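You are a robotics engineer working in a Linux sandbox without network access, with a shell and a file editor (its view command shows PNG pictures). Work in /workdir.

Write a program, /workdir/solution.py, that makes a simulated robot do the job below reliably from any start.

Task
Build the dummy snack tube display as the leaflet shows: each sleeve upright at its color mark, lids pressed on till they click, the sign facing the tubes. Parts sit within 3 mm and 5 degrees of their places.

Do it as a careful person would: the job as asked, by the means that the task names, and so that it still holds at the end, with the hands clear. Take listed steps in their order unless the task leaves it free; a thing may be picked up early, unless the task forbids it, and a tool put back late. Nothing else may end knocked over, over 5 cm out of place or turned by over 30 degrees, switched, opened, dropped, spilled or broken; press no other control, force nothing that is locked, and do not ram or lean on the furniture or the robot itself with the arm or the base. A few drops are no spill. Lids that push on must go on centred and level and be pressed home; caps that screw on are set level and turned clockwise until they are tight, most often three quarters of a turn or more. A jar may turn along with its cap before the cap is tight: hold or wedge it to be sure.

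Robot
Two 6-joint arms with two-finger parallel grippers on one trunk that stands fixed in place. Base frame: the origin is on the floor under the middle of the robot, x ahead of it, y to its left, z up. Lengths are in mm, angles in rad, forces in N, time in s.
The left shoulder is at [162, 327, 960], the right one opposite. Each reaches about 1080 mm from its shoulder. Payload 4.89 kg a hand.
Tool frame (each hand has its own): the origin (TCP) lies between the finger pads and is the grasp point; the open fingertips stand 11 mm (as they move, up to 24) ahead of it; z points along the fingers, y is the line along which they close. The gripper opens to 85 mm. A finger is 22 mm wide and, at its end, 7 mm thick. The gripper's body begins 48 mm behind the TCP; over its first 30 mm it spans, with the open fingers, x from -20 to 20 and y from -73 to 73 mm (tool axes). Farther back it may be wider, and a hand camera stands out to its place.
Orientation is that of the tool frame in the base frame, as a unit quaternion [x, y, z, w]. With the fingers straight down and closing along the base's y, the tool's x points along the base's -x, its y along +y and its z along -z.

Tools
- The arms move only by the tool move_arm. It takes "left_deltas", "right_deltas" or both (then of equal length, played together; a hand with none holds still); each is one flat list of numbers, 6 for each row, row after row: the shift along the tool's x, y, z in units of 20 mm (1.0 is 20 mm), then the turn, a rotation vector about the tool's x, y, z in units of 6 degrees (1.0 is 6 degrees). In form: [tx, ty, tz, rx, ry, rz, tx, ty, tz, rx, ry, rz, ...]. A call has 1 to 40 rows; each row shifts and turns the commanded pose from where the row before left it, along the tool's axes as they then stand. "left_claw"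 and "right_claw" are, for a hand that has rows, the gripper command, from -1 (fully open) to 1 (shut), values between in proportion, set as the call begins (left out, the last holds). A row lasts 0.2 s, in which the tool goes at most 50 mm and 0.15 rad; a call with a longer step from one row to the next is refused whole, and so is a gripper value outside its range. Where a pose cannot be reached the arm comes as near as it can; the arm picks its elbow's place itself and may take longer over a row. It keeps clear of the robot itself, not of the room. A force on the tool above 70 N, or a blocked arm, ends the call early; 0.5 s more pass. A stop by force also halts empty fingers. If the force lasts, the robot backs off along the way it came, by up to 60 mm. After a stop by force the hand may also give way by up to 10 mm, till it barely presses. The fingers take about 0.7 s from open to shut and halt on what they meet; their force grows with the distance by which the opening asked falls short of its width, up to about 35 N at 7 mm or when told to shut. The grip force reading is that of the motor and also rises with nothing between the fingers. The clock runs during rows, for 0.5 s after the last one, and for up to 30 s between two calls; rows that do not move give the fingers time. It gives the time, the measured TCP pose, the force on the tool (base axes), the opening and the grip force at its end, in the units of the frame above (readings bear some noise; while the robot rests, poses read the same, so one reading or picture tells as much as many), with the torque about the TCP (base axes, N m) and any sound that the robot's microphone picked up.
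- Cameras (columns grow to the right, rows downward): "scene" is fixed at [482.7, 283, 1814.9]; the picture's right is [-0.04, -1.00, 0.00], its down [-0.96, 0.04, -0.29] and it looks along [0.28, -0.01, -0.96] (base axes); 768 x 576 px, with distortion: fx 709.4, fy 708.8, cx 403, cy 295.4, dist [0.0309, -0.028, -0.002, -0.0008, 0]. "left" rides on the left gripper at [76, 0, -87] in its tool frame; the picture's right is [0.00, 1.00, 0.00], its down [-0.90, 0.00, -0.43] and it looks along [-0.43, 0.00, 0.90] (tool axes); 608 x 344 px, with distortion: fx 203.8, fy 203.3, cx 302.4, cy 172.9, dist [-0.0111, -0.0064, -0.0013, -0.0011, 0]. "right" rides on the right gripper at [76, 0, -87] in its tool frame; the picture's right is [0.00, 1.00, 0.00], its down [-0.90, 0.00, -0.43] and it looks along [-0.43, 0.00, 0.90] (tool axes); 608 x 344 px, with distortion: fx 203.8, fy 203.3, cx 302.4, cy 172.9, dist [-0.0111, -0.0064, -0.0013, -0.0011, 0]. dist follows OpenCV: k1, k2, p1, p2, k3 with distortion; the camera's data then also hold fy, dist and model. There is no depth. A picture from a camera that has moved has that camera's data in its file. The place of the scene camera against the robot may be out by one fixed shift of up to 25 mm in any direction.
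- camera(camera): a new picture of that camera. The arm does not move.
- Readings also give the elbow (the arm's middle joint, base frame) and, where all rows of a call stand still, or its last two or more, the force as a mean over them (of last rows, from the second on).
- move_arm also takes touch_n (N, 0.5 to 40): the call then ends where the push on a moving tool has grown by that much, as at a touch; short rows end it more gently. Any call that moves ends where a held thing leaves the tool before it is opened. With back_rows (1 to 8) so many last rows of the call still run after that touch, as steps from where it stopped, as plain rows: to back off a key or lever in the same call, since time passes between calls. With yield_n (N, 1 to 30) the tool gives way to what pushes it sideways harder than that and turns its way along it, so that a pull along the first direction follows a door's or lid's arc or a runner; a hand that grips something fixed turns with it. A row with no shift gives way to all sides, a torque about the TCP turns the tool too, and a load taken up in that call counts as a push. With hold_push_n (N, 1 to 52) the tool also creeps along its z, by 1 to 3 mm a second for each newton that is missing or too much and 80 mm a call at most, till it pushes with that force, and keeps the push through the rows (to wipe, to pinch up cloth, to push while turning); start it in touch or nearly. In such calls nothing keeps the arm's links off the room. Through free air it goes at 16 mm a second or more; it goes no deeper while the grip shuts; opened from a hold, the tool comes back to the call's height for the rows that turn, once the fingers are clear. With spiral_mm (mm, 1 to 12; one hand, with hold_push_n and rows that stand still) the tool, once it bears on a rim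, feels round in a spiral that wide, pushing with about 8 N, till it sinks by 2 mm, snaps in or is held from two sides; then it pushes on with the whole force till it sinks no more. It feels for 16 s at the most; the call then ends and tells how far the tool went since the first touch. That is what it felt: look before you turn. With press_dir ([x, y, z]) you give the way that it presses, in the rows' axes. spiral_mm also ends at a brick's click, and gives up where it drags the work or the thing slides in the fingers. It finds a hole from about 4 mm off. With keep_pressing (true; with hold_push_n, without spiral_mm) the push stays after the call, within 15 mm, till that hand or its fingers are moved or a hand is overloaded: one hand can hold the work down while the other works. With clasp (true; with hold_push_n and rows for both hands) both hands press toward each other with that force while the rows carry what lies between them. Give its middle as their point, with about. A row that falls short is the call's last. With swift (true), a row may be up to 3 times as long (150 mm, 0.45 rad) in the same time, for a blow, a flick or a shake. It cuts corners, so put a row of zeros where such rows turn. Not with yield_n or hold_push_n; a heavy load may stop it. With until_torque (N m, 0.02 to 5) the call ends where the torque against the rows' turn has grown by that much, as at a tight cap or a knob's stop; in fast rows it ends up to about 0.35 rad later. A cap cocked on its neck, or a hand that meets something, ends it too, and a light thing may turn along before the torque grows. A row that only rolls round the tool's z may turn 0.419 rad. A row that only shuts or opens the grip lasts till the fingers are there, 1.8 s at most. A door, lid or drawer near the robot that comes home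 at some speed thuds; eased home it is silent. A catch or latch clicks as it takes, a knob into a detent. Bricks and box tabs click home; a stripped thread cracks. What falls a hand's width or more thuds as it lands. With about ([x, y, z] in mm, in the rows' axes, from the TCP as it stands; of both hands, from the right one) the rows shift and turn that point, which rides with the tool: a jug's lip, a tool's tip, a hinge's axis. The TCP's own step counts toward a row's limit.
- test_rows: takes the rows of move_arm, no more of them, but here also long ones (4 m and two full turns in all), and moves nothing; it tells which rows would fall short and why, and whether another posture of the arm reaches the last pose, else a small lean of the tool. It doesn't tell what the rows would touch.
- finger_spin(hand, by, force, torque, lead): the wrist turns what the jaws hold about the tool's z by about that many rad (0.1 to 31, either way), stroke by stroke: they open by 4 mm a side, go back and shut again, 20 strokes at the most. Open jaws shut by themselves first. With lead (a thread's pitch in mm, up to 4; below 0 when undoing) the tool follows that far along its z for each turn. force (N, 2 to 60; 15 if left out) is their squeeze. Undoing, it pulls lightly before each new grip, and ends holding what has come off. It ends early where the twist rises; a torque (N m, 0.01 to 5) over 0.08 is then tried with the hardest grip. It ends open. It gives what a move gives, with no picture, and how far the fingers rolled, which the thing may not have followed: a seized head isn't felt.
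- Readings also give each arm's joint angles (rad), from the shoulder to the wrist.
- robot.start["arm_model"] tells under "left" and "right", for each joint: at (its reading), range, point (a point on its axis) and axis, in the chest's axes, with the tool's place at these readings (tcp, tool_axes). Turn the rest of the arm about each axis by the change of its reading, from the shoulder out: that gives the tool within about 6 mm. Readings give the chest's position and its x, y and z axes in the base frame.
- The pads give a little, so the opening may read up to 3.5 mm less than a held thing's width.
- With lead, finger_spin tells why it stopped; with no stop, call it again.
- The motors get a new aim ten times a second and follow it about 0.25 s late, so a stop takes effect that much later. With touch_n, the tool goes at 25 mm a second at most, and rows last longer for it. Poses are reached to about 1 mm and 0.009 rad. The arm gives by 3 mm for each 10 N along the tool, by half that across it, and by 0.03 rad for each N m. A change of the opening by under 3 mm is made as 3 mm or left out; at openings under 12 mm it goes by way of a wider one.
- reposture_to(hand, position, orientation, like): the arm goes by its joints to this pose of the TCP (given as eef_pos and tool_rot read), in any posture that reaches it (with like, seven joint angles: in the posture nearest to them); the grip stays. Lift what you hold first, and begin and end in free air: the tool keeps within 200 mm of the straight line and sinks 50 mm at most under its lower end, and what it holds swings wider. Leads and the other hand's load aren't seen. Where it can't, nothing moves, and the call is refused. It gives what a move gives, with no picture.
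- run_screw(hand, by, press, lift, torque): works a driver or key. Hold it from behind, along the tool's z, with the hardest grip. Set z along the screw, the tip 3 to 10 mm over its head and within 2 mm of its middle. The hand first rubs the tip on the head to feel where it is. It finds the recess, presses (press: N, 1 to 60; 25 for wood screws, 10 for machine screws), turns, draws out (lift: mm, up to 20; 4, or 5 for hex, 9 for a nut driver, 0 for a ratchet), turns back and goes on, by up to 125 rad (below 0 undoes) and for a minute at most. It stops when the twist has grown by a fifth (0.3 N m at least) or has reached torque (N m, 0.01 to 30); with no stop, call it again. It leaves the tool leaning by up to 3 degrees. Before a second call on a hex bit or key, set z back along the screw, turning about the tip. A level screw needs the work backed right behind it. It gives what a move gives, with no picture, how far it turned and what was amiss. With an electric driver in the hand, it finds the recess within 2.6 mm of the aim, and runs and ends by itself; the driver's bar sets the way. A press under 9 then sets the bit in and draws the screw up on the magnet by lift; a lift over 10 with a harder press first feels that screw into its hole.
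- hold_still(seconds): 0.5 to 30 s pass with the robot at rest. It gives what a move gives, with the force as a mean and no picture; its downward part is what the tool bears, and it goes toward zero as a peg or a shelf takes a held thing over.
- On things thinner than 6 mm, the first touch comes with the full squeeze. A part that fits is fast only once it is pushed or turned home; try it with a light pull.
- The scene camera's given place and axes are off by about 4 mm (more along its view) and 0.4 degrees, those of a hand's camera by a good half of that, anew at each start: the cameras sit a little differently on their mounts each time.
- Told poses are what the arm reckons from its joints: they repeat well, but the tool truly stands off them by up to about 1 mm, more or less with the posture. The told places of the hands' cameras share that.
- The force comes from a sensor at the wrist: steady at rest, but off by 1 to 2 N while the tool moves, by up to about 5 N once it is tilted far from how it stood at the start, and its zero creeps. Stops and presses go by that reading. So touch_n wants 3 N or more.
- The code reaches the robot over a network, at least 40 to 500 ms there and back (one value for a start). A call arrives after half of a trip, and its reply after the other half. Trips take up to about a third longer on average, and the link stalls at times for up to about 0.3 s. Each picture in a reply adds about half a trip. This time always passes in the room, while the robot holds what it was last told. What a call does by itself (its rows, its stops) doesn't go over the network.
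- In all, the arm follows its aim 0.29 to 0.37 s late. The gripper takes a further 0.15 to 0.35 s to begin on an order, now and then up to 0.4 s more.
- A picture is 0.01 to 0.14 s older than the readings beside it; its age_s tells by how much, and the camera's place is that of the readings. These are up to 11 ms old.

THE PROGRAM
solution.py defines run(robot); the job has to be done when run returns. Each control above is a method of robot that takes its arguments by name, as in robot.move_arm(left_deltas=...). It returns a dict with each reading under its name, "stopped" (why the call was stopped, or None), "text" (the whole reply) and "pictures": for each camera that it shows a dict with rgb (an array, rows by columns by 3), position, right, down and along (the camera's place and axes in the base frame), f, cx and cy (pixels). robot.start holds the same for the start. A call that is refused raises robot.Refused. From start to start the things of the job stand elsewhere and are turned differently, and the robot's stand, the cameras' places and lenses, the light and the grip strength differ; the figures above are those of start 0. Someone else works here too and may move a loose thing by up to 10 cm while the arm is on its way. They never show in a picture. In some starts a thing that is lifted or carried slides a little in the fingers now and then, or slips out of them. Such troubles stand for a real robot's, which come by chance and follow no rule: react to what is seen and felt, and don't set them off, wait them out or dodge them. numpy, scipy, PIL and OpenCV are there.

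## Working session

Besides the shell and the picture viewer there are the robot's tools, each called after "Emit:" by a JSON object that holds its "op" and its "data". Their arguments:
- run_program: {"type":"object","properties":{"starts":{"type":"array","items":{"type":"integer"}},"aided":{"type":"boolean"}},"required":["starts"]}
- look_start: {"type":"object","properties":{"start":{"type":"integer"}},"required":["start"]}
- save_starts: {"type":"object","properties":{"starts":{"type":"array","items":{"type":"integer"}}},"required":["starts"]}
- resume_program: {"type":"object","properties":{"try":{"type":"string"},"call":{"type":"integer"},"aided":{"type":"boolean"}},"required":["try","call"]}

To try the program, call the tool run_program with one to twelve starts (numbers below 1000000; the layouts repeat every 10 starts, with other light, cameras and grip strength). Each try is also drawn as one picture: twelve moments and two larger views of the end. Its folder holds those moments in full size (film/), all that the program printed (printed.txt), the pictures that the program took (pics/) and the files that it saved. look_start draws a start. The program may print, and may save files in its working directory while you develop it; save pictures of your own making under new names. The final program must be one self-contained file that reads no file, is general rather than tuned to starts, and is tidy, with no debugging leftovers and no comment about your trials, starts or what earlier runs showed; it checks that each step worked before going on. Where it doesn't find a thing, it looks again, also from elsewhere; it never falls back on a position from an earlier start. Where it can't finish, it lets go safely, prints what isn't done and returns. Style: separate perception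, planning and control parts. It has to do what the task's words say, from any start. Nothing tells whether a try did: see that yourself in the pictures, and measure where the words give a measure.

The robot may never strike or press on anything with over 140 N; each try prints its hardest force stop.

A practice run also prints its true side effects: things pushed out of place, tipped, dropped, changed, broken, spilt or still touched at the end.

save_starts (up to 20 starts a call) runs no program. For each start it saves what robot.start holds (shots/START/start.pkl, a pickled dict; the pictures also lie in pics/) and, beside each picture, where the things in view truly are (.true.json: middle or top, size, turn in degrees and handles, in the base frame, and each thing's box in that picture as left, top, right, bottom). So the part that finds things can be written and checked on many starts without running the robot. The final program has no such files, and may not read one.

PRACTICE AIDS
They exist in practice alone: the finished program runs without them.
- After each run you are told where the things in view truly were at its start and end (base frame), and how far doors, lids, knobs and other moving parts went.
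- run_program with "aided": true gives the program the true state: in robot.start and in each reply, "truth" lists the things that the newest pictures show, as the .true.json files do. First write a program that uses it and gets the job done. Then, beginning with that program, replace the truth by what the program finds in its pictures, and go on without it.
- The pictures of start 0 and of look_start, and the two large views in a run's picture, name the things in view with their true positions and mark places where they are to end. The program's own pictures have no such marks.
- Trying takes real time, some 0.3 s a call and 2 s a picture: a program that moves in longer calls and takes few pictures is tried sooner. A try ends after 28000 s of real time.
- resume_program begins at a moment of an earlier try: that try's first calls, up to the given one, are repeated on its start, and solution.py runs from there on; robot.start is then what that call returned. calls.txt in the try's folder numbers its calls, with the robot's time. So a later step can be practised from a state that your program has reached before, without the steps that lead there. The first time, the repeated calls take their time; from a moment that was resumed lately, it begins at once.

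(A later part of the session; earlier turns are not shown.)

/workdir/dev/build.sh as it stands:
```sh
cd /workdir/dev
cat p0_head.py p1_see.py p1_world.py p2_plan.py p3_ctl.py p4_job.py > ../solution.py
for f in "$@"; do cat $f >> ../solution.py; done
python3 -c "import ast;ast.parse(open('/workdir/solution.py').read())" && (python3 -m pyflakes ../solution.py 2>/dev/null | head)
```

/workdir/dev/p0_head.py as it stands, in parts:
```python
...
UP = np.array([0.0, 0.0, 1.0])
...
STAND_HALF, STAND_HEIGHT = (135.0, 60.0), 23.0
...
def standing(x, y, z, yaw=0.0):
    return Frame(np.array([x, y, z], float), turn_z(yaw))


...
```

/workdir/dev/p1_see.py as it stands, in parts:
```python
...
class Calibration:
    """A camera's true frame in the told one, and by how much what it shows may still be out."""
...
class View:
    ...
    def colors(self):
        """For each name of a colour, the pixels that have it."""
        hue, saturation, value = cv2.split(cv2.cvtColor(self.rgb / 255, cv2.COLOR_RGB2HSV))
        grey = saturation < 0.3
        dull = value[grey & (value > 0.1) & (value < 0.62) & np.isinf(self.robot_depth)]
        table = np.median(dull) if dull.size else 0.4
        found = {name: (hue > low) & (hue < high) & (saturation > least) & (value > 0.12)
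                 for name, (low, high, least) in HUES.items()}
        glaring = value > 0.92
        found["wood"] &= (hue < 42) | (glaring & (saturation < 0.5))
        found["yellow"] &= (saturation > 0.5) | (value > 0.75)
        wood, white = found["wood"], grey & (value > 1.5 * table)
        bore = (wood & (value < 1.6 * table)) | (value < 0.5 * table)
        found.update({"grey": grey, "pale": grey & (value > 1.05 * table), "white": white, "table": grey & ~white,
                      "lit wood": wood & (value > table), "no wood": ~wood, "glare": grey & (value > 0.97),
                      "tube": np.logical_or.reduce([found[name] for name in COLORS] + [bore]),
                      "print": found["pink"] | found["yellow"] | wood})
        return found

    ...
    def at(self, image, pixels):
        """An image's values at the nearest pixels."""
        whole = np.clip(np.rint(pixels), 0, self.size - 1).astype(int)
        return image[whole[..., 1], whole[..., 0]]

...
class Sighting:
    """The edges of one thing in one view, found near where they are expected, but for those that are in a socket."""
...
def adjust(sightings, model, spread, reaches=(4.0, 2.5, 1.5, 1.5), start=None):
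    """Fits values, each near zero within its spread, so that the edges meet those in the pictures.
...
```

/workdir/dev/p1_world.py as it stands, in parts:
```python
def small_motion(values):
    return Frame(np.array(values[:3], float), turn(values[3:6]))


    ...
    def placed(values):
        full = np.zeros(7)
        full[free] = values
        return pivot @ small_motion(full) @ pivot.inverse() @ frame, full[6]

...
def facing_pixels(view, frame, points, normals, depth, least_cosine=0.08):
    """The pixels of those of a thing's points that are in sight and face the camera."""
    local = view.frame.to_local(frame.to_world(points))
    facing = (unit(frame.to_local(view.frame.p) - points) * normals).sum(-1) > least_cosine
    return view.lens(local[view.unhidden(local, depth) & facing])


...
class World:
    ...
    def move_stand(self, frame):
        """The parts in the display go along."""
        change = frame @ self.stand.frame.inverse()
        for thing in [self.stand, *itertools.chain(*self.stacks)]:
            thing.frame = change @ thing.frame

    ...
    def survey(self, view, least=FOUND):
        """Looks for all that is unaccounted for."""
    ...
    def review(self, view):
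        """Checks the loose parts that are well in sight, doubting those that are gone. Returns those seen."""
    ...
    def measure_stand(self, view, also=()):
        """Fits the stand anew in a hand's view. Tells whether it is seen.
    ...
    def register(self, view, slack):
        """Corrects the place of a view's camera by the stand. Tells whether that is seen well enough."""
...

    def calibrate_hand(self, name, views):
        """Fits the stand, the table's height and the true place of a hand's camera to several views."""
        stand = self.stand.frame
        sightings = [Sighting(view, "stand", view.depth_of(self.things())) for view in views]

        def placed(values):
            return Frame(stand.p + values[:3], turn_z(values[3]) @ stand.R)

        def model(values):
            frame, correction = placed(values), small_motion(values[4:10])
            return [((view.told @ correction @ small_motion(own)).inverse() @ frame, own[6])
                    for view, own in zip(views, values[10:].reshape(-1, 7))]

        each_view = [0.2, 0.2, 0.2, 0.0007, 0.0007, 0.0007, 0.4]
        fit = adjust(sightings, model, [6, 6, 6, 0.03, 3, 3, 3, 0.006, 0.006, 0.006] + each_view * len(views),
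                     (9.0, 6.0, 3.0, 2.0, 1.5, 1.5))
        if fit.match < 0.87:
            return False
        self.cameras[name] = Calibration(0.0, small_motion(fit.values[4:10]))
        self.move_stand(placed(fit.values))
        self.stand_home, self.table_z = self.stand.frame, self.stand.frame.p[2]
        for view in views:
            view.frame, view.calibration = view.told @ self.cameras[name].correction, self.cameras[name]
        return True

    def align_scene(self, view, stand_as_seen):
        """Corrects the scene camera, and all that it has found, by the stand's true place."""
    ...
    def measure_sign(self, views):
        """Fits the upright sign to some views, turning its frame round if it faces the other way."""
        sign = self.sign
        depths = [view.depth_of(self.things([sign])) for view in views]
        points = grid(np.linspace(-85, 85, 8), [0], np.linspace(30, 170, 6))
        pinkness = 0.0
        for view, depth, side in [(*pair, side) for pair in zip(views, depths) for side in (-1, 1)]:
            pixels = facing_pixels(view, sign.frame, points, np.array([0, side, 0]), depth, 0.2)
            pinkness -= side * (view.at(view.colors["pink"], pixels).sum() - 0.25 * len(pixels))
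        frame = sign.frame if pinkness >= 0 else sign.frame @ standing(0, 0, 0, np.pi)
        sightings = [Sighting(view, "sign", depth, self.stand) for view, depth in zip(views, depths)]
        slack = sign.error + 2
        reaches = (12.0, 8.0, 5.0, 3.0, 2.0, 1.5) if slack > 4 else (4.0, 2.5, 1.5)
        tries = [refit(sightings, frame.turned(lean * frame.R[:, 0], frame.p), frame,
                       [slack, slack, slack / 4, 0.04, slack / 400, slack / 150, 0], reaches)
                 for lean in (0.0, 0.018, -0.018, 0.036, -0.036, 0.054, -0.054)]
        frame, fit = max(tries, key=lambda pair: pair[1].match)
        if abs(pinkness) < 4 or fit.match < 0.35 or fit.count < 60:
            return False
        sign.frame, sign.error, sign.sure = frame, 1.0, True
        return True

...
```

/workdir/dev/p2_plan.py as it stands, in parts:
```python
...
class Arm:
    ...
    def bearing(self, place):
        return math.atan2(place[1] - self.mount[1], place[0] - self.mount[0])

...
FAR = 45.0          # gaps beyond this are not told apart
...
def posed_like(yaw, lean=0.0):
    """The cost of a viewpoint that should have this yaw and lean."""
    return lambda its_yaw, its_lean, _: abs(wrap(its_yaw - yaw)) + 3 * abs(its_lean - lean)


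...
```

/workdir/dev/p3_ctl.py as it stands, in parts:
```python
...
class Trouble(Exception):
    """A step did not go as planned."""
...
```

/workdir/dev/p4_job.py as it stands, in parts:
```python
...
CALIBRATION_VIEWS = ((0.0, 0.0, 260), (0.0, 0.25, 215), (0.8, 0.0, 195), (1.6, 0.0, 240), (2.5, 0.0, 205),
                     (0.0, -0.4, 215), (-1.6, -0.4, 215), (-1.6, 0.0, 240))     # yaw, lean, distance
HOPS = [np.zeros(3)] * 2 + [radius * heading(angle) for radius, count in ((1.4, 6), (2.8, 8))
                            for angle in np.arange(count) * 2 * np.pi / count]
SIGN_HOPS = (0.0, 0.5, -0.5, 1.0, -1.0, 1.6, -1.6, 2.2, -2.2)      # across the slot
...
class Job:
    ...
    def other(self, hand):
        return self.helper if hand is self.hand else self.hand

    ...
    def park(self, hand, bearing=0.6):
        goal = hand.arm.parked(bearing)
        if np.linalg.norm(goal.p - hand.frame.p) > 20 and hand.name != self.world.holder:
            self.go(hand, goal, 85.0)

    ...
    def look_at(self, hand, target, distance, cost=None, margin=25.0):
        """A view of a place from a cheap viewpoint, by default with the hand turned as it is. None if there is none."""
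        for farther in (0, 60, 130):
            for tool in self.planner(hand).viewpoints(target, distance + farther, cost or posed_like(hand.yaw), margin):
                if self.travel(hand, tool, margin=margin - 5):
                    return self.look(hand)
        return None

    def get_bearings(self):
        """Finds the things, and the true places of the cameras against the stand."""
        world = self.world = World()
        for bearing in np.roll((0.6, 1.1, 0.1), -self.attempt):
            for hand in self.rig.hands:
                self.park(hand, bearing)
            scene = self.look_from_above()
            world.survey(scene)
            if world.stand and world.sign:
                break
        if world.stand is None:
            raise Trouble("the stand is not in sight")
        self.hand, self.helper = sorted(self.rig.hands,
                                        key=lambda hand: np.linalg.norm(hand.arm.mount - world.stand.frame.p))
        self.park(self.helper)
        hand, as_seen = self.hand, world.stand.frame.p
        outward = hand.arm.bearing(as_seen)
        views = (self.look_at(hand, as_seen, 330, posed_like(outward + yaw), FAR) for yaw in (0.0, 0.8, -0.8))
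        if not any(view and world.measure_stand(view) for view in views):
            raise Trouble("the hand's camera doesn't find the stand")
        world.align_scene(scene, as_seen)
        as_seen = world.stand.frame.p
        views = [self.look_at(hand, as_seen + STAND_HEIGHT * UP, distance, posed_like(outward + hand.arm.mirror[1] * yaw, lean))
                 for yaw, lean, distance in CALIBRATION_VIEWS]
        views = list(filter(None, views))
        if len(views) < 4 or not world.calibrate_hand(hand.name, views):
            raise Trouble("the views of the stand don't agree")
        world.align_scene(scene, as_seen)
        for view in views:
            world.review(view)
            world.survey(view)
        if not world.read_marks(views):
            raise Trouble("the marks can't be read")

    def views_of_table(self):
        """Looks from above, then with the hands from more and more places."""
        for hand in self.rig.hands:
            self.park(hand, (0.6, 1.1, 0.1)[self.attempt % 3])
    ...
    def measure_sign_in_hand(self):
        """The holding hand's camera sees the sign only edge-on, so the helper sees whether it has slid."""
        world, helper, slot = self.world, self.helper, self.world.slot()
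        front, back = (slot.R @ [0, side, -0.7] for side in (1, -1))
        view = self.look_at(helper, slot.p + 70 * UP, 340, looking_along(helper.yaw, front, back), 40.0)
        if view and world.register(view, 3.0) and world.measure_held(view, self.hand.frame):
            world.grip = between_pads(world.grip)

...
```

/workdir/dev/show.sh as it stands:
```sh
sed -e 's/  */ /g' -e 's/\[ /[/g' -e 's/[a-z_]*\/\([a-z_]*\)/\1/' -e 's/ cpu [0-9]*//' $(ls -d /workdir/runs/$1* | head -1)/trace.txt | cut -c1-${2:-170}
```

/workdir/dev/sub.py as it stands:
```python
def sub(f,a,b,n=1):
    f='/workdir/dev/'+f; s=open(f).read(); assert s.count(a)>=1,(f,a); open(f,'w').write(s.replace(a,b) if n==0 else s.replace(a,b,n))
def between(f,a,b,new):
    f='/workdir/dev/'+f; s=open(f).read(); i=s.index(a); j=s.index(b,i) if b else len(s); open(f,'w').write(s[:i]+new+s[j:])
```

```bash
cd /workdir/dev; python3 - <<'E'
from sub import *
sub('p1_see.py','''        wood, white = found["wood"], grey & (value > 1.5 * table)
''','''        wood, white = found["wood"], grey & (value > 1.5 * table)
        red = self.rgb[..., 0] > 1.19 * self.rgb[..., 1]
''')
sub('p1_see.py','''"print": found["pink"] | found["yellow"] | wood})''','''"red": red, "print": red | found["yellow"] | wood})''')
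between('p1_world.py','        pinkness = 0.0','        sightings = [Sighting(view, "sign", depth, self.stand) for view','''        redness = 0.0
        for view, depth, side in [(*pair, side) for pair in zip(views, depths) for side in (-1, 1)]:
            pixels = facing_pixels(view, sign.frame, points, np.array([0, side, 0]), depth, 0.2)
            redness -= side * (view.at(view.colors["red"], pixels).sum() - 0.25 * len(pixels))
        frame = sign.frame if redness >= 0 else sign.frame @ standing(0, 0, 0, np.pi)
''')
sub('p1_world.py','abs(pinkness) < 4','abs(redness) < 4')
between('p1_world.py','    def calibrate_hand(','        sightings = [Sighting(view, "stand", view.depth_of','''    def calibrate_hand(self, name, views):
        """Fits the true place of a hand's camera to several views of the stand; the first time also the stand's."""
        stand, first = self.stand.frame, self.stand_home is None
''')
between('p1_world.py','        each_view = [0.2','        self.move_stand(placed(fit.values))','''        of_stand = [6, 6, 6, 0.03] if first else [0.01, 0.01, 0.01, 0.0001]
        of_camera, of_view = [3, 3, 3, 0.006, 0.006, 0.006], [0.2, 0.2, 0.2, 0.0007, 0.0007, 0.0007, 0.4]
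        fit = adjust(sightings, model, of_stand + of_camera + of_view * len(views), (9.0, 6.0, 3.0, 2.0, 1.5, 1.5))
        if fit.match < (0.87 if first else 0.75):
            return False
        self.cameras[name] = Calibration(0.0 if first else 1.0, small_motion(fit.values[4:10]))
''')
between('p4_job.py','        self.park(self.helper)\n        hand, as_seen','        for view in views:\n            world.review(view)\n            world.survey(view)\n        if not world.read_marks','''        self.park(self.helper)
        hand, as_seen = self.hand, world.stand.frame.p
        views = (self.look_at(hand, as_seen, 330, posed_like(hand.arm.bearing(as_seen) + yaw), FAR) for yaw in (0.0, 0.8, -0.8))
        if not any(view and world.measure_stand(view) for view in views):
            raise Trouble("the hand's camera doesn't find the stand")
        world.align_scene(scene, as_seen)
        as_seen, views = world.stand.frame.p, self.views_of_stand(hand, CALIBRATION_VIEWS)
        if len(views) < 4 or not world.calibrate_hand(hand.name, views):
            raise Trouble("the views of the stand don't agree")
        world.align_scene(scene, as_seen)
''')
sub('p4_job.py','''            raise Trouble("the marks can't be read")
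''','''            raise Trouble("the marks can't be read")
        views = self.views_of_stand(self.helper, HELPER_VIEWS)
        if views:
            world.calibrate_hand(self.helper.name, views)
''')
sub('p4_job.py','''    def get_bearings(self):''','''    def views_of_stand(self, hand, poses):
        middle = self.world.stand.frame.p + STAND_HEIGHT * UP
        self.park(self.other(hand))
        views = [self.look_at(hand, middle, distance, posed_like(hand.arm.bearing(middle) + hand.arm.mirror[1] * yaw, lean))
                 for yaw, lean, distance in poses]
        return list(filter(None, views))

    def get_bearings(self):''')
sub('p4_job.py','''# yaw, lean, distance
''','''# yaw, lean, distance
HELPER_VIEWS = ((0.0, 0.3, 280), (1.6, 0.0, 280), (-1.6, 0.0, 280))
''')
sub('p4_job.py','world.register(view, 3.0) and world.measure_held','world.register(view, view.calibration.slack) and world.measure_held')
E
sh build.sh dbg.py; grep -n '"pink"\]\|PINK' p*.py
```

```text
p1_see.py:11:PINK = (0.71, -0.71, 0.0)
p1_see.py:292:        pieces = face_edges(eyes, spacing, kind, -1, PINK, SIGN_STRIPE) + face_edges(eyes, spacing, kind, 1, ANY_TINT)
```

Emit:
{"op": "run_program", "data": {"starts": [65,66,67], "aided": true}}

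```text
start 65: the program ran to its end; ended at 737 s after 312 calls; force stops 0; side effects: none; picture: runs/042_start65/film.png
truly, at the start (base frame, mm): display stand middle [824.0, 327.0, 751.0], turned 148.0 degrees; ballast weight middle [671.0, 128.0, 754.0], turned -96.0 degrees; wooden core middle [762.0, 520.0, 781.0], turned 113.0 degrees; green sleeve middle [760.0, 611.0, 783.0], turned 25.0 degrees; ballast weight middle [800.0, 138.0, 754.0], turned -56.0 degrees; wooden core middle [990.0, 556.0, 781.0], turned -38.0 degrees; pink sleeve middle [869.0, 545.0, 783.0], turned -87.0 degrees; ballast weight middle [968.0, 114.0, 754.0], turned -166.0 degrees; wooden core middle [829.0, 688.0, 781.0], turned 178.0 degrees; blue sleeve middle [687.0, 717.0, 783.0], turned -11.0 degrees; display sign middle [825.0, -119.0, 835.0], turned -164.0 degrees; tube lid middle [700.0, -27.0, 747.0], turned -20.0 degrees; tube lid middle [864.0, 47.0, 747.0], turned 97.0 degrees; tube lid middle [973.0, -12.0, 747.0], turned 40.0 degrees; sign rest middle [824.0, -117.0, 750.0], turned -74.0 degrees
truly, at the end (base frame, mm): display stand middle [824.0, 327.0, 751.0], turned 148.0 degrees; ballast weight middle [832.0, 340.0, 772.0], turned -96.0 degrees; green sleeve middle [906.0, 295.0, 810.0], turned 25.0 degrees; ballast weight middle [905.0, 294.0, 772.0], turned -56.0 degrees; pink sleeve middle [831.0, 340.0, 810.0], turned -87.0 degrees; ballast weight middle [757.0, 385.0, 772.0], turned -166.0 degrees; blue sleeve middle [757.0, 384.0, 810.0], turned -10.0 degrees; display sign middle [800.0, 289.0, 836.0], turned 148.0 degrees; tube lid middle [757.0, 384.0, 848.0], turned -18.0 degrees; tube lid middle [831.0, 340.0, 848.0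], turned 98.0 degrees; tube lid middle [906.0, 295.0, 848.0], turned 40.0 degrees
adding a lid: the fingers met something on their way to the lid
The display is built.
t=737 cpu=71 pics=119

start 66: the program ran to its end; ended at 643 s after 296 calls; force stops 0; side effects: none; picture: runs/042_start66/film.png
truly, at the start (base frame, mm): display stand middle [811.0, 315.0, 751.0], turned -96.0 degrees; ballast weight middle [741.0, 103.0, 754.0], turned 85.0 degrees; wooden core middle [688.0, 439.0, 781.0], turned 8.0 degrees; green sleeve middle [883.0, 671.0, 783.0], turned 86.0 degrees; ballast weight middle [668.0, 287.0, 754.0], turned -87.0 degrees; wooden core middle [787.0, 562.0, 781.0], turned -103.0 degrees; pink sleeve middle [869.0, 553.0, 783.0], turned 1.0 degrees; ballast weight middle [951.0, 268.0, 754.0], turned -89.0 degrees; wooden core middle [970.0, 517.0, 781.0], turned -147.0 degrees; blue sleeve middle [687.0, 550.0, 783.0], turned -56.0 degrees; display sign middle [775.0, -130.0, 835.0], turned 157.0 degrees; tube lid middle [678.0, -18.0, 747.0], turned 162.0 degrees; tube lid middle [805.0, 21.0, 747.0], turned -95.0 degrees; tube lid middle [913.0, 104.0, 747.0], turned -164.0 degrees; sign rest middle [776.0, -128.0, 750.0], turned -113.0 degrees
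truly, at the end (base frame, mm): display stand middle [811.0, 315.0, 751.0], turned -96.0 degrees; ballast weight middle [806.0, 403.0, 772.0], turned 85.0 degrees; green sleeve middle [806.0, 403.0, 810.0], turned 87.0 degrees; ballast weight middle [797.0, 316.0, 772.0], turned -96.0 degrees; pink sleeve middle [798.0, 316.0, 810.0], turned 0.0 degrees; ballast weight middle [789.0, 230.0, 772.0], turned -89.0 degrees; blue sleeve middle [790.0, 229.0, 810.0], turned -56.0 degrees; display sign middle [856.0, 311.0, 836.0], turned -96.0 degrees; tube lid middle [806.0, 403.0, 848.0], turned 171.0 degrees; tube lid middle [790.0, 229.0, 848.0], turned -95.0 degrees; tube lid middle [798.0, 316.0, 848.0], turned -164.0 degrees
The display is built.
t=643 cpu=66 pics=115

start 67: the program ran to its end; ended at 696 s after 308 calls; force stops 0; side effects: none; picture: runs/042_start67/film.png
truly, at the start (base frame, mm): display stand middle [849.0, -453.0, 751.0], turned -98.0 degrees; ballast weight middle [751.0, -673.0, 754.0], turned 38.0 degrees; wooden core middle [608.0, -425.0, 781.0], turned 50.0 degrees; green sleeve middle [1053.0, -161.0, 783.0], turned 81.0 degrees; ballast weight middle [709.0, -306.0, 754.0], turned -92.0 degrees; wooden core middle [789.0, -208.0, 781.0], turned 12.0 degrees; pink sleeve middle [938.0, -234.0, 783.0], turned -98.0 degrees; ballast weight middle [475.0, -781.0, 754.0], turned -132.0 degrees; wooden core middle [1079.0, -256.0, 781.0], turned 105.0 degrees; blue sleeve middle [890.0, -134.0, 783.0], turned -68.0 degrees; display sign middle [510.0, -690.0, 835.0], turned 137.0 degrees; tube lid middle [542.0, -522.0, 747.0], turned -70.0 degrees; tube lid middle [632.0, -603.0, 747.0], turned 138.0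 degrees; tube lid middle [786.0, -767.0, 747.0], turned 162.0 degrees; sign rest middle [512.0, -687.0, 750.0], turned -133.0 degrees
truly, at the end (base frame, mm): display stand middle [849.0, -453.0, 751.0], turned -98.0 degrees; ballast weight middle [824.0, -538.0, 772.0], turned 35.0 degrees; green sleeve middle [849.0, -364.0, 810.0], turned 140.0 degrees; ballast weight middle [836.0, -452.0, 772.0], turned -92.0 degrees; pink sleeve middle [837.0, -452.0, 810.0], turned -98.0 degrees; ballast weight middle [849.0, -365.0, 772.0], turned -130.0 degrees; blue sleeve middle [823.0, -538.0, 810.0], turned -68.0 degrees; display sign middle [893.0, -461.0, 836.0], turned -98.0 degrees; tube lid middle [823.0, -538.0, 848.0], turned -71.0 degrees; tube lid middle [837.0, -452.0, 848.0], turned 138.0 degrees; tube lid middle [849.0, -364.0, 848.0], turned 162.0 degrees; sign rest middle [512.0, -688.0, 750.0], turned -133.0 degrees; mold panel middle [316.0, -911.0, 773.0], turned -45.0 degrees
The display is built.
t=696 cpu=133 pics=120
```

```bash
cd /workdir/dev; cat > sg.sh <<'E'
for d in /workdir/runs/$1*; do echo -n "$(basename $d | sed 's/_start/:/') $(grep calibrate_hand $d/trace.txt | tail -1 | cut -c19-) | "; awk '/setting up the sign/{f=1} f' $d/trace.txt | grep -A1 "register" | grep -B1 measure_held | grep -v "^--" | sed -e 's/  */ /g' -e 's/\[ /[/g' -e 's/ register True / r/' -e 's/measure_held True //' -e 's/ tilt .*//' -e 's/SLID \[[^]]*\]/S/' | tr -d '\n' | cut -c1-200; echo; done | awk 'NF>1'
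E
sh sg.sh 042; sh show.sh 042_start65 | grep -B14 -A22 "fingers met"
```

```text
042:65 True n3 z740.7 [-0.1 -1.2  1.5] |  r[0.2 1.1 -2.6] same err[0.3 -0.3 0.8] r[0. 0.5 -2. ] same err[-0.1 -0.5 0.5]
042:66 True n3 z740.3 [ 2.   0.8 -1.3] |  r[1.1 -2.3 0.3] same err[-0.4 0.3 1.1] r[0.6 -2.8 0.6] S 0.1 err[-0.5 -2.2 1. ]
042:67 True n3 z741.1 [-2.2  2.6 -3.3] |  r[0.5 4. 1.4] same err[-0.8 1.2 1.2] r[0.5 3.8 1.4] same err[-0.6 1.5 1.4]
 measure_placed True [-86.9 -14.8 101.5] err[-0.6 -0.4 0.8] tilt 0
--- step 13 call 210: pressing a lid
 . 499.5 feel l n24 open=0 p[904.7 294.5 911.9] e[-0.6 -0.1 0.7] r[-1 -6 -4] F[0.3 -0.3 0.4] w0.0/33.5 
 # 83 left feel
 . 501.9 feel l n5 touch=4 p[905.6 294.2 888.9] e[0.2 -0.4 -0.4] r[-1 -4 -2] F[0.6 -0.2 1.4] w0.0/33.1 
 . 503.8 feel l n6 touch=4 p[905.5 294.2 881. ] e[0.1 -0.4 7.7] r[-1 -2 -2] F[0.2 -0.1 1.8] w0.0/31.8 TOUCH 
 . 505.9 press_lid l n6 hold=30 yield=1.5 p[905.9 294.1 879.3] e[0.4 -0.1 -1.7] r[1 -7 -2] F[-1.5 -0.3 29.7] w0.0/31.6 ['heard: snap']
 . 508.0 press_lid l n6 hold=1.5 yield=1.5 p[904.1 294.2 879.8] e[-1.4 0. -1.2] r[1 7 -4] F[0.5 -0.4 0.6] w0.0/32.1 
 . 510.0 press_lid l n5 p[904.3 294.3 914.7] e[0.2 0.1 -0.1] r[0 0 2] F[0.5 -0.3 0.1] w0.0/33.2 
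--- step 14 call 217: adding a lid
== left lid [699.9 -27.1 747.9] lean [140. 0.] to [757.5 385. 886.9] [140. 0.] cost 7
 . 515.5 take l n22 open=83 p[700.6 -26.8 869.8] e[0.7 0.3 1.1] r[-1 3 2] F[0.6 -0.3 0.8] w83.5/0.0 
 # 84 left take
 . 521.7 take l n7 touch=8 p[699.8 -28.2 766.4] e[-0. -0.6 4.4] r[-9 6 -5] F[0.5 0.3 2.9] w83.5/0.8 TOUCH 
!! adding a lid: the fingers met something on their way to the lid
--- step 15 call 220: getting clear
 . 523.2 get_clear l n3 open=85 p[699.7 -28.3 766.5] e[-0.1 -0.1 0.1] r[-7 5 -3] F[0.9 0.3 2.7] w83.5/0.5 
 . 525.4 get_clear l n6 p[700.4 -27.4 825.6] e[0.6 0.8 -0.8] r[-7 3 -3] F[0.1 -0.5 0.7] w83.5/0.1 
--- step 16 call 222: examining a part
 . 532.0 look_at l n28 p[654.1 0.3 921.2] e[1.2 0.8 -0.5] r[-6 -2 -3] F[1.7 -0.8 1.2] w83.5/0.0 
 # 85 left look_at
 . 536.9 look_at l n17 p[691.9 -48.1 929.1] e[-0.4 0.3 -0.2] r[-5 7 -5] F[0.3 -0.4 0.6] w83.5/0.2 
 # 86 left look_at
 . 544.8 look_at l n32 p[741.4 7.4 921.9] e[0.1 0.1 0.2] r[0 -1 1] F[-0.1 0.2 0.6] w83.5/0.0 
 # 87 left look_at
 locate True n3 lid [659.5 -69.7 747.9] tilt 0 err[-0.5 -0.7 0.9] tilt 0 (2s)
 . 552.1 feel l n18 open=0 p[659.3 -70.6 809.1] e[-0.2 -0.9 -0.3] r[3 -1 -2] F[0.7 -0.1 0.3] w0.0/34.2 
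 # 88 left feel
 . 554.5 feel l n5 touch=4 p[659.6 -69.7 787.9] e[0. -0. 0.5] r[2 -1 -2] F[0.5 -0.2 0.6] w0.0/33.4 
 . 556.5 feel l n6 touch=4 p[659.6 -69.5 779.2] e[0. 0.2 7.8] r[2 -1 -2] F[0. 0.2 1.1] w0.0/32.0 TOUCH 
 . 558.5 examine l n5 p[659.6 -69.4 814.2] e[0. 0.1 0. ] r[2 -1 -2] F[0.9 -0.2 0.3] w0.0/33.9 
--- step 17 call 233: adding a lid
== left lid [659.5 -69.7 747.9] lean [-43.5 0. ] to [757.5 385. 886.9] [-40. 0.] cost 7
 . 561.1 take l n4 open=83 p[659.8 -69.9 868.6] e[0.2 -0.2 -0.1] r[-1 4 -4] F[0.3 -0.4 0.4] w83.5/0.1 
 # 89 left take
 . 567.1 take l n7 touch=8 p[659.8 -70. 762. ] e[0.2 -0.2 -0.1] r[2 3 -1] F[0.1 -0.4 1.2] w83.5/0.0 
 # 90 left take
```

```bash
cd /workdir/runs; for d in 01[7-9]* 02* 03* 04*; do [ -f $d/trace.txt ] || continue; n=$(grep -c "^== " $d/trace.txt); s=$(grep -c "grip_sign . n3 open=0" $d/trace.txt); echo "$d takes $n signs $s lost: $(grep '^!!' $d/trace.txt | grep -E 'left the (tool|fingers)' | sed -e 's/!! //' -e 's/:.*//' | awk '{printf "%s ", $NF}')"; done > ../tmp/slips.txt; awk '{t+=$3; s+=$5} END{print t, s}' ../tmp/slips.txt; grep "lost: [a-z]" ../tmp/slips.txt | awk '{$2="";$3="";$4="";$5="";$6=""; printf "%s; ", $0}'; echo; grep -h "^== " */trace.txt | awk '{print $3}' | sort | uniq -c; grep -h "SLID" */trace.txt | wc -l
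```

```text
782 57
021_start30      weight core; 021_start31      weight; 021_start34      weight; 026_start46      sleeve sleeve sleeve sleeve; 026_start48      sleeve sleeve sleeve sleeve sleeve sleeve; 026_start49      weight; 032_start46      weight weight sleeve sleeve; 036_start55      weight; 037_start50      weight; 037_start54      upright; 041_start67      weight weight weight; 
     18 [
      1 [1079.6
      1 [648.9
      1 [650.5
      2 [650.9
      1 [652.6
      1 [654.
      1 [654.3
      1 [654.9
      1 [657.9
      1 [664.3
      2 [664.7
      1 [665.
      1 [667.5
      1 [668.1
      1 [670.2
      1 [670.9
      1 [672.4
      1 [678.
      1 [679.8
      3 [680.
      1 [687.3
      1 [688.1
      1 [696.9
      2 [697.9
      1 [698.4
      1 [699.5
      1 [703.1
      2 [703.2
      1 [703.8
      1 [710.3
      1 [711.8
      1 [718.4
      1 [741.
      1 [742.
      1 [742.3
      1 [742.4
      1 [751.9
      1 [752.1
      1 [752.7
      1 [752.8
      1 [753.9
      1 [761.5
      1 [762.4
      1 [772.
      1 [778.2
      1 [785.9
      1 [787.5
      1 [791.1
      2 [798.
      2 [798.8
      1 [799.3
      1 [800.1
      1 [804.7
      1 [822.6
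      1 [830.
      1 [851.9
      1 [854.2
      2 [854.3
      3 [854.6
      1 [855.3
      1 [855.4
      1 [856.6
      1 [863.
      1 [869.8
      1 [870.
      1 [870.1
      1 [870.2
      1 [879.4
      1 [880.5
      1 [893.5
      1 [907.7
      1 [913.1
      1 [923.4
      1 [925.4
      1 [934.
      1 [939.
      2 [943.6
      1 [943.7
      1 [943.8
      1 [944.2
      1 [950.2
      1 [957.1
      1 [960.6
      1 [965.
      1 [965.1
      1 [965.3
      1 [967.1
      1 [970.
      1 [971.8
      1 [971.9
      1 [972.
      1 [974.3
      1 [975.
      1 [979.4
      1 [979.6
      1 [979.7
      3 [979.8
      1 [986.3
      1 [992.4
      1 [996.8
     45 blue
    181 core
     44 green
    152 lid
     45 pink
    165 sleeve
    190 weight
120
```

```bash
cd /workdir/dev; sh build.sh; wc -l ../solution.py; grep -n "truth\|dbg\|open(" ../solution.py | head
```

```text
2720 ../solution.py
```

Emit:
{"op": "run_program", "data": {"starts": [100,101,102,103,104,105,106,107,108,109]}}

```text
start 100: the program ran to its end; ended at 608 s after 306 calls; force stops 0; side effects: none; picture: runs/043_start100/film.png
truly, at the start (base frame, mm): display stand middle [809.0, 293.0, 751.0], turned -88.0 degrees; ballast weight middle [704.0, 99.0, 754.0], turned -179.0 degrees; wooden core middle [752.0, 489.0, 781.0], turned -59.0 degrees; green sleeve middle [754.0, 579.0, 783.0], turned 65.0 degrees; ballast weight middle [944.0, 350.0, 754.0], turned -56.0 degrees; wooden core middle [664.0, 391.0, 781.0], turned 46.0 degrees; pink sleeve middle [843.0, 582.0, 783.0], turned 11.0 degrees; ballast weight middle [680.0, 253.0, 754.0], turned 141.0 degrees; wooden core middle [870.0, 480.0, 781.0], turned 95.0 degrees; blue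 sleeve middle [668.0, 620.0, 783.0], turned -111.0 degrees; display sign middle [830.0, -108.0, 835.0], turned -162.0 degrees; tube lid middle [673.0, -7.0, 747.0], turned 149.0 degrees; tube lid middle [857.0, 92.0, 747.0], turned 74.0 degrees; tube lid middle [975.0, 64.0, 747.0], turned 166.0 degrees
truly, at the end (base frame, mm): display stand middle [809.0, 293.0, 751.0], turned -88.0 degrees; ballast weight middle [799.0, 206.0, 772.0], turned -178.0 degrees; green sleeve middle [792.0, 379.0, 810.0], turned 35.0 degrees; ballast weight middle [792.0, 379.0, 772.0], turned -56.0 degrees; pink sleeve middle [795.0, 292.0, 810.0], turned 71.0 degrees; ballast weight middle [795.0, 293.0, 772.0], turned 141.0 degrees; blue sleeve middle [800.0, 205.0, 810.0], turned -111.0 degrees; display sign middle [853.0, 296.0, 836.0], turned -88.0 degrees; tube lid middle [792.0, 379.0, 848.0], turned 149.0 degrees; tube lid middle [795.0, 292.0, 848.0], turned 74.0 degrees; tube lid middle [800.0, 205.0, 848.0], turned 126.0 degrees
The display is built.

start 101: the program ran to its end; ended at 690 s after 295 calls; force stops 0; side effects: none; picture: runs/043_start101/film.png
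truly, at the start (base frame, mm): display stand middle [766.0, 323.0, 751.0], turned 139.0 degrees; ballast weight middle [652.0, 117.0, 754.0], turned -93.0 degrees; wooden core middle [744.0, 671.0, 781.0], turned 74.0 degrees; green sleeve middle [775.0, 570.0, 783.0], turned 13.0 degrees; ballast weight middle [967.0, 257.0, 754.0], turned 4.0 degrees; wooden core middle [856.0, 672.0, 781.0], turned 107.0 degrees; pink sleeve middle [954.0, 567.0, 783.0], turned 56.0 degrees; ballast weight middle [981.0, 132.0, 754.0], turned 146.0 degrees; wooden core middle [981.0, 396.0, 781.0], turned 44.0 degrees; blue sleeve middle [690.0, 515.0, 783.0], turned 151.0 degrees; display sign middle [877.0, -129.0, 835.0], turned -172.0 degrees; tube lid middle [745.0, -54.0, 747.0], turned 19.0 degrees; tube lid middle [800.0, 105.0, 747.0], turned -21.0 degrees; tube lid middle [882.0, 6.0, 747.0], turned -92.0 degrees
truly, at the end (base frame, mm): display stand middle [766.0, 323.0, 751.0], turned 139.0 degrees; ballast weight middle [841.0, 278.0, 772.0], turned -93.0 degrees; green sleeve middle [841.0, 277.0, 810.0], turned 12.0 degrees; ballast weight middle [775.0, 334.0, 772.0], turned 4.0 degrees; pink sleeve middle [776.0, 334.0, 810.0], turned 56.0 degrees; ballast weight middle [710.0, 391.0, 772.0], turned 146.0 degrees; blue sleeve middle [710.0, 391.0, 810.0], turned -149.0 degrees; display sign middle [737.0, 289.0, 836.0], turned 139.0 degrees; tube lid middle [710.0, 391.0, 848.0], turned 19.0 degrees; tube lid middle [776.0, 334.0, 848.0], turned -21.0 degrees; tube lid middle [841.0, 277.0, 848.0], turned -92.0 degrees
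The display is built.

start 102: the program ran to its end; ended at 625 s after 308 calls; force stops 0; side effects: none; picture: runs/043_start102/film.png
truly, at the start (base frame, mm): display stand middle [820.0, 306.0, 751.0], turned -90.0 degrees; ballast weight middle [956.0, 229.0, 754.0], turned 6.0 degrees; wooden core middle [711.0, 684.0, 781.0], turned 75.0 degrees; green sleeve middle [788.0, 551.0, 783.0], turned -105.0 degrees; ballast weight middle [670.0, 169.0, 754.0], turned -35.0 degrees; wooden core middle [972.0, 438.0, 781.0], turned -61.0 degrees; pink sleeve middle [967.0, 556.0, 783.0], turned -126.0 degrees; ballast weight middle [924.0, 116.0, 754.0], turned 13.0 degrees; wooden core middle [710.0, 444.0, 781.0], turned 36.0 degrees; blue sleeve middle [678.0, 566.0, 783.0], turned 159.0 degrees; display sign middle [772.0, -129.0, 835.0], turned -150.0 degrees; tube lid middle [667.0, -6.0, 747.0], turned 3.0 degrees; tube lid middle [771.0, 86.0, 747.0], turned -99.0 degrees; tube lid middle [933.0, -35.0, 747.0], turned 97.0 degrees
truly, at the end (base frame, mm): display stand middle [820.0, 306.0, 751.0], turned -90.0 degrees; ballast weight middle [807.0, 305.0, 772.0], turned 7.0 degrees; green sleeve middle [807.0, 394.0, 810.0], turned -125.0 degrees; ballast weight middle [807.0, 393.0, 772.0], turned -35.0 degrees; pink sleeve middle [806.0, 306.0, 810.0], turned -101.0 degrees; ballast weight middle [806.0, 219.0, 772.0], turned 13.0 degrees; blue sleeve middle [806.0, 219.0, 810.0], turned 159.0 degrees; display sign middle [865.0, 305.0, 836.0], turned -90.0 degrees; tube lid middle [806.0, 219.0, 848.0], turned 2.0 degrees; tube lid middle [806.0, 306.0, 848.0], turned -99.0 degrees; tube lid middle [807.0, 394.0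, 848.0], turned 67.0 degrees
The display is built.

start 103: the program ran to its end; ended at 631 s after 296 calls; force stops 0; side effects: none; picture: runs/043_start103/film.png
truly, at the start (base frame, mm): display stand middle [851.0, 446.0, 751.0], turned -91.0 degrees; ballast weight middle [656.0, 307.0, 754.0], turned 160.0 degrees; wooden core middle [972.0, 466.0, 781.0], turned 116.0 degrees; green sleeve middle [710.0, 441.0, 783.0], turned 141.0 degrees; ballast weight middle [756.0, 173.0, 754.0], turned -173.0 degrees; wooden core middle [973.0, 265.0, 781.0], turned -42.0 degrees; pink sleeve middle [856.0, 688.0, 783.0], turned -175.0 degrees; ballast weight middle [909.0, 168.0, 754.0], turned 94.0 degrees; wooden core middle [986.0, 665.0, 781.0], turned -162.0 degrees; blue sleeve middle [690.0, 585.0, 783.0], turned -99.0 degrees; display sign middle [796.0, -123.0, 835.0], turned -146.0 degrees; tube lid middle [700.0, 14.0, 747.0], turned -34.0 degrees; tube lid middle [823.0, 87.0, 747.0], turned -166.0 degrees; tube lid middle [998.0, 71.0, 747.0], turned 53.0 degrees; mold panel middle [818.0, -479.0, 773.0], turned 0.0 degrees; mold panel middle [818.0, -443.0, 773.0], turned 0.0 degrees
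truly, at the end (base frame, mm): display stand middle [851.0, 446.0, 751.0], turned -91.0 degrees; ballast weight middle [837.0, 446.0, 772.0], turned 159.0 degrees; green sleeve middle [839.0, 533.0, 810.0], turned 149.0 degrees; ballast weight middle [838.0, 533.0, 772.0], turned -171.0 degrees; pink sleeve middle [837.0, 446.0, 810.0], turned -176.0 degrees; ballast weight middle [835.0, 359.0, 772.0], turned 94.0 degrees; blue sleeve middle [835.0, 360.0, 810.0], turned -99.0 degrees; display sign middle [895.0, 445.0, 836.0], turned -91.0 degrees; tube lid middle [839.0, 533.0, 848.0], turned -34.0 degrees; tube lid middle [837.0, 446.0, 848.0], turned -166.0 degrees; tube lid middle [835.0, 360.0, 848.0], turned -7.0 degrees
The display is built.

start 104: the program ran to its end; ended at 752 s after 340 calls; force stops 0; side effects: none; picture: runs/043_start104/film.png
truly, at the start (base frame, mm): display stand middle [847.0, 307.0, 751.0], turned -68.0 degrees; ballast weight middle [649.0, 112.0, 754.0], turned -71.0 degrees; wooden core middle [666.0, 577.0, 781.0], turned 133.0 degrees; green sleeve middle [862.0, 606.0, 783.0], turned 169.0 degrees; ballast weight middle [671.0, 280.0, 754.0], turned 72.0 degrees; wooden core middle [687.0, 428.0, 781.0], turned -167.0 degrees; pink sleeve middle [969.0, 567.0, 783.0], turned 15.0 degrees; ballast weight middle [992.0, 2.0, 754.0], turned -50.0 degrees; wooden core middle [884.0, 501.0, 781.0], turned 166.0 degrees; blue sleeve middle [693.0, 665.0, 783.0], turned -46.0 degrees; display sign middle [916.0, -115.0, 835.0], turned -150.0 degrees; tube lid middle [768.0, 102.0, 747.0], turned -73.0 degrees; tube lid middle [707.0, -15.0, 747.0], turned 174.0 degrees; tube lid middle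 [892.0, 10.0, 747.0], turned 164.0 degrees
truly, at the end (base frame, mm): display stand middle [847.0, 307.0, 751.0], turned -68.0 degrees; ballast weight middle [868.0, 221.0, 772.0], turned -71.0 degrees; green sleeve middle [803.0, 382.0, 810.0], turned 168.0 degrees; ballast weight middle [835.0, 302.0, 772.0], turned 72.0 degrees; pink sleeve middle [836.0, 302.0, 810.0], turned 6.0 degrees; ballast weight middle [803.0, 382.0, 772.0], turned -46.0 degrees; blue sleeve middle [868.0, 221.0, 810.0], turned -46.0 degrees; display sign middle [889.0, 323.0, 836.0], turned -68.0 degrees; tube lid middle [836.0, 302.0, 848.0], turned -72.0 degrees; tube lid middle [803.0, 382.0, 848.0], turned 174.0 degrees; tube lid middle [868.0, 221.0, 848.0], turned 163.0 degrees
adding a core: stopped in row 8 (left hand): the held thing left the tool; the commanded pose is now the measured one
The display is built.

start 105: the program ran to its end; ended at 648 s after 307 calls; force stops 0; side effects: none; picture: runs/043_start105/film.png
truly, at the start (base frame, mm): display stand middle [824.0, 327.0, 751.0], turned 148.0 degrees; ballast weight middle [671.0, 128.0, 754.0], turned -96.0 degrees; wooden core middle [762.0, 520.0, 781.0], turned 113.0 degrees; green sleeve middle [760.0, 611.0, 783.0], turned 25.0 degrees; ballast weight middle [800.0, 138.0, 754.0], turned -56.0 degrees; wooden core middle [990.0, 556.0, 781.0], turned -38.0 degrees; pink sleeve middle [869.0, 545.0, 783.0], turned -87.0 degrees; ballast weight middle [968.0, 114.0, 754.0], turned -166.0 degrees; wooden core middle [829.0, 688.0, 781.0], turned 178.0 degrees; blue sleeve middle [687.0, 717.0, 783.0], turned -11.0 degrees; display sign middle [825.0, -119.0, 835.0],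 turned -164.0 degrees; tube lid middle [700.0, -27.0, 747.0], turned -20.0 degrees; tube lid middle [864.0, 47.0, 747.0], turned 97.0 degrees; tube lid middle [973.0, -12.0, 747.0], turned 40.0 degrees; sign rest middle [824.0, -117.0, 750.0], turned -74.0 degrees
truly, at the end (base frame, mm): display stand middle [824.0, 327.0, 751.0], turned 148.0 degrees; ballast weight middle [832.0, 340.0, 772.0], turned -95.0 degrees; green sleeve middle [907.0, 294.0, 810.0], turned 25.0 degrees; ballast weight middle [906.0, 294.0, 772.0], turned -56.0 degrees; pink sleeve middle [833.0, 339.0, 810.0], turned -87.0 degrees; ballast weight middle [756.0, 385.0, 772.0], turned -166.0 degrees; blue sleeve middle [757.0, 385.0, 810.0], turned -10.0 degrees; display sign middle [800.0, 289.0, 836.0], turned 148.0 degrees; tube lid middle [757.0, 385.0, 848.0], turned -20.0 degrees; tube lid middle [833.0, 339.0, 848.0], turned 97.0 degrees; tube lid middle [907.0, 294.0, 848.0], turned 40.0 degrees
The display is built.

start 106: the program ran to its end; ended at 593 s after 294 calls; force stops 0; side effects: none; picture: runs/043_start106/film.png
truly, at the start (base frame, mm): display stand middle [811.0, 315.0, 751.0], turned -96.0 degrees; ballast weight middle [741.0, 103.0, 754.0], turned 85.0 degrees; wooden core middle [687.0, 439.0, 781.0], turned 8.0 degrees; green sleeve middle [883.0, 671.0, 783.0], turned 86.0 degrees; ballast weight middle [668.0, 287.0, 754.0], turned -87.0 degrees; wooden core middle [787.0, 563.0, 781.0], turned -103.0 degrees; pink sleeve middle [869.0, 554.0, 783.0], turned 1.0 degrees; ballast weight middle [951.0, 269.0, 754.0], turned -89.0 degrees; wooden core middle [970.0, 518.0, 781.0], turned -147.0 degrees; blue sleeve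 middle [687.0, 551.0, 783.0], turned -56.0 degrees; display sign middle [775.0, -130.0, 835.0], turned 157.0 degrees; tube lid middle [678.0, -18.0, 747.0], turned 162.0 degrees; tube lid middle [805.0, 22.0, 747.0], turned -95.0 degrees; tube lid middle [913.0, 104.0, 747.0], turned -164.0 degrees; sign rest middle [776.0, -127.0, 750.0], turned -113.0 degrees
truly, at the end (base frame, mm): display stand middle [811.0, 315.0, 751.0], turned -96.0 degrees; ballast weight middle [807.0, 403.0, 772.0], turned 85.0 degrees; green sleeve middle [807.0, 404.0, 810.0], turned 87.0 degrees; ballast weight middle [798.0, 317.0, 772.0], turned -97.0 degrees; pink sleeve middle [799.0, 317.0, 810.0], turned 0.0 degrees; ballast weight middle [789.0, 230.0, 772.0], turned -89.0 degrees; blue sleeve middle [789.0, 229.0, 810.0], turned -55.0 degrees; display sign middle [856.0, 311.0, 836.0], turned -96.0 degrees; tube lid middle [807.0, 404.0, 848.0], turned 171.0 degrees; tube lid middle [789.0, 229.0, 848.0], turned -95.0 degrees; tube lid middle [799.0, 317.0, 848.0], turned -164.0 degrees
The display is built.

start 107: the program ran to its end; ended at 707 s after 346 calls; force stops 0; side effects: none; picture: runs/043_start107/film.png
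truly, at the start (base frame, mm): display stand middle [849.0, -453.0, 751.0], turned -98.0 degrees; ballast weight middle [751.0, -673.0, 754.0], turned 38.0 degrees; wooden core middle [608.0, -425.0, 781.0], turned 50.0 degrees; green sleeve middle [1053.0, -161.0, 783.0], turned 81.0 degrees; ballast weight middle [709.0, -306.0, 754.0], turned -92.0 degrees; wooden core middle [789.0, -208.0, 781.0], turned 12.0 degrees; pink sleeve middle [938.0, -234.0, 783.0], turned -98.0 degrees; ballast weight middle [475.0, -781.0, 754.0], turned -132.0 degrees; wooden core middle [1079.0, -256.0, 781.0], turned 105.0 degrees; blue sleeve middle [890.0, -134.0, 783.0], turned -68.0 degrees; display sign middle [510.0, -690.0, 835.0], turned 137.0 degrees; tube lid middle [542.0, -522.0, 747.0], turned -70.0 degrees; tube lid middle [632.0, -603.0, 747.0], turned 138.0 degrees; tube lid middle [786.0, -767.0, 747.0], turned 162.0 degrees; sign rest middle [512.0, -687.0, 750.0], turned -133.0 degrees
truly, at the end (base frame, mm): display stand middle [849.0, -453.0, 751.0], turned -98.0 degrees; ballast weight middle [822.0, -538.0, 772.0], turned 38.0 degrees; green sleeve middle [847.0, -364.0, 810.0], turned 141.0 degrees; ballast weight middle [836.0, -451.0, 772.0], turned -92.0 degrees; pink sleeve middle [836.0, -451.0, 810.0], turned -98.0 degrees; blue sleeve middle [822.0, -538.0, 810.0], turned -68.0 degrees; display sign middle [893.0, -460.0, 836.0], turned -98.0 degrees; tube lid middle [822.0, -538.0, 848.0], turned -70.0 degrees; tube lid middle [836.0, -451.0, 848.0], turned 138.0 degrees; tube lid middle [847.0, -364.0, 848.0], turned 168.0 degrees; sign rest middle [512.0, -687.0, 750.0], turned -133.0 degrees; mold panel middle [316.0, -911.0, 773.0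], turned -45.0 degrees
adding a lid: the lid is no longer there
The display is built.

start 108: the program ran to its end; ended at 781 s after 322 calls; force stops 0; side effects: none; picture: runs/043_start108/film.png
truly, at the start (base frame, mm): display stand middle [752.0, -418.0, 751.0], turned -133.0 degrees; ballast weight middle [657.0, -275.0, 754.0], turned -65.0 degrees; wooden core middle [823.0, -139.0, 781.0], turned 82.0 degrees; green sleeve middle [900.0, -195.0, 783.0], turned -89.0 degrees; ballast weight middle [617.0, -358.0, 754.0], turned -62.0 degrees; wooden core middle [867.0, -456.0, 781.0], turned 143.0 degrees; pink sleeve middle [926.0, -300.0, 783.0], turned 150.0 degrees; ballast weight middle [684.0, -633.0, 754.0], turned -21.0 degrees; wooden core middle [995.0, -360.0, 781.0], turned -9.0 degrees; blue sleeve middle [1014.0, -103.0, 783.0], turned -94.0 degrees; display sign middle [447.0, -695.0, 835.0], turned 126.0 degrees; tube lid middle [468.0, -528.0, 747.0], turned 131.0 degrees; tube lid middle [530.0, -457.0, 747.0], turned 41.0 degrees; tube lid middle [592.0, -703.0, 747.0], turned -92.0 degrees; sign rest middle [449.0, -693.0, 750.0], turned -144.0 degrees
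truly, at the end (base frame, mm): display stand middle [752.0, -418.0, 751.0], turned -133.0 degrees; ballast weight middle [801.0, -345.0, 772.0], turned -65.0 degrees; green sleeve middle [801.0, -345.0, 810.0], turned -89.0 degrees; ballast weight middle [742.0, -409.0, 772.0], turned -63.0 degrees; pink sleeve middle [742.0, -409.0, 810.0], turned 140.0 degrees; ballast weight middle [682.0, -472.0, 772.0], turned -21.0 degrees; blue sleeve middle [682.0, -473.0, 810.0], turned -22.0 degrees; display sign middle [784.0, -449.0, 836.0], turned -133.0 degrees; tube lid middle [682.0, -473.0, 848.0], turned 131.0 degrees; tube lid middle [742.0, -409.0, 848.0], turned 41.0 degrees; tube lid middle [801.0, -345.0, 848.0], turned -92.0 degrees; sign rest middle [449.0, -693.0, 750.0], turned -144.0 degrees; mold panel middle [281.0, -876.0, 773.0], turned -45.0 degrees; mold panel middle [255.0, -902.0, 773.0], turned -45.0 degrees
adding a sleeve: stopped in row 29 (right hand): the held thing left the tool; the commanded pose is now the measured one
The display is built.

start 109: the program ran to its end; ended at 690 s after 302 calls; force stops 0; side effects: none; picture: runs/043_start109/film.png
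truly, at the start (base frame, mm): display stand middle [845.0, 324.0, 751.0], turned 18.0 degrees; ballast weight middle [762.0, 106.0, 754.0], turned 88.0 degrees; wooden core middle [651.0, 690.0, 781.0], turned 162.0 degrees; green sleeve middle [763.0, 606.0, 783.0], turned 9.0 degrees; ballast weight middle [939.0, 98.0, 754.0], turned -85.0 degrees; wooden core middle [892.0, 516.0, 781.0], turned -138.0 degrees; pink sleeve middle [914.0, 659.0, 783.0], turned -120.0 degrees; ballast weight middle [946.0, -82.0, 754.0], turned 174.0 degrees; wooden core middle [658.0, 464.0, 781.0], turned 4.0 degrees; blue sleeve middle [660.0, 543.0, 783.0], turned 143.0 degrees; display sign middle [768.0, -103.0, 835.0], turned -169.0 degrees; tube lid middle [649.0, -1.0, 747.0], turned -68.0 degrees; tube lid middle [778.0, 2.0, 747.0], turned 179.0 degrees; tube lid middle [923.0, -2.0, 747.0], turned 171.0 degrees; sign rest middle [767.0, -101.0, 750.0], turned -79.0 degrees
truly, at the end (base frame, mm): display stand middle [845.0, 324.0, 751.0], turned 18.0 degrees; ballast weight middle [849.0, 310.0, 772.0], turned 89.0 degrees; green sleeve middle [766.0, 283.0, 810.0], turned 9.0 degrees; ballast weight middle [932.0, 338.0, 772.0], turned -85.0 degrees; pink sleeve middle [850.0, 310.0, 810.0], turned -120.0 degrees; ballast weight middle [766.0, 283.0, 772.0], turned 174.0 degrees; blue sleeve middle [931.0, 338.0, 810.0], turned 143.0 degrees; display sign middle [830.0, 366.0, 836.0], turned 18.0 degrees; tube lid middle [931.0, 338.0, 848.0], turned -68.0 degrees; tube lid middle [850.0, 310.0, 848.0], turned 169.0 degrees; tube lid middle [766.0, 283.0, 848.0], turned -179.0 degrees
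The display is built.
```

```bash
cd /workdir; cp solution.py dev/good_043.txt; mkdir -p bak; tar czf bak/dev_043.tgz dev/*.py dev/*.sh; ls runs/043_start108 runs/043_start108/film
```

```text
runs/043_start108:
calls.txt
film
film.png
pics
printed.txt
solution.py

runs/043_start108/film:
00_0s.png
01_35s.png
02_61s.png
03_113s.png
04_143s.png
05_179s.png
06_226s.png
07_284s.png
08_357s.png
09_510s.png
10_632s.png
11_781s.png
```

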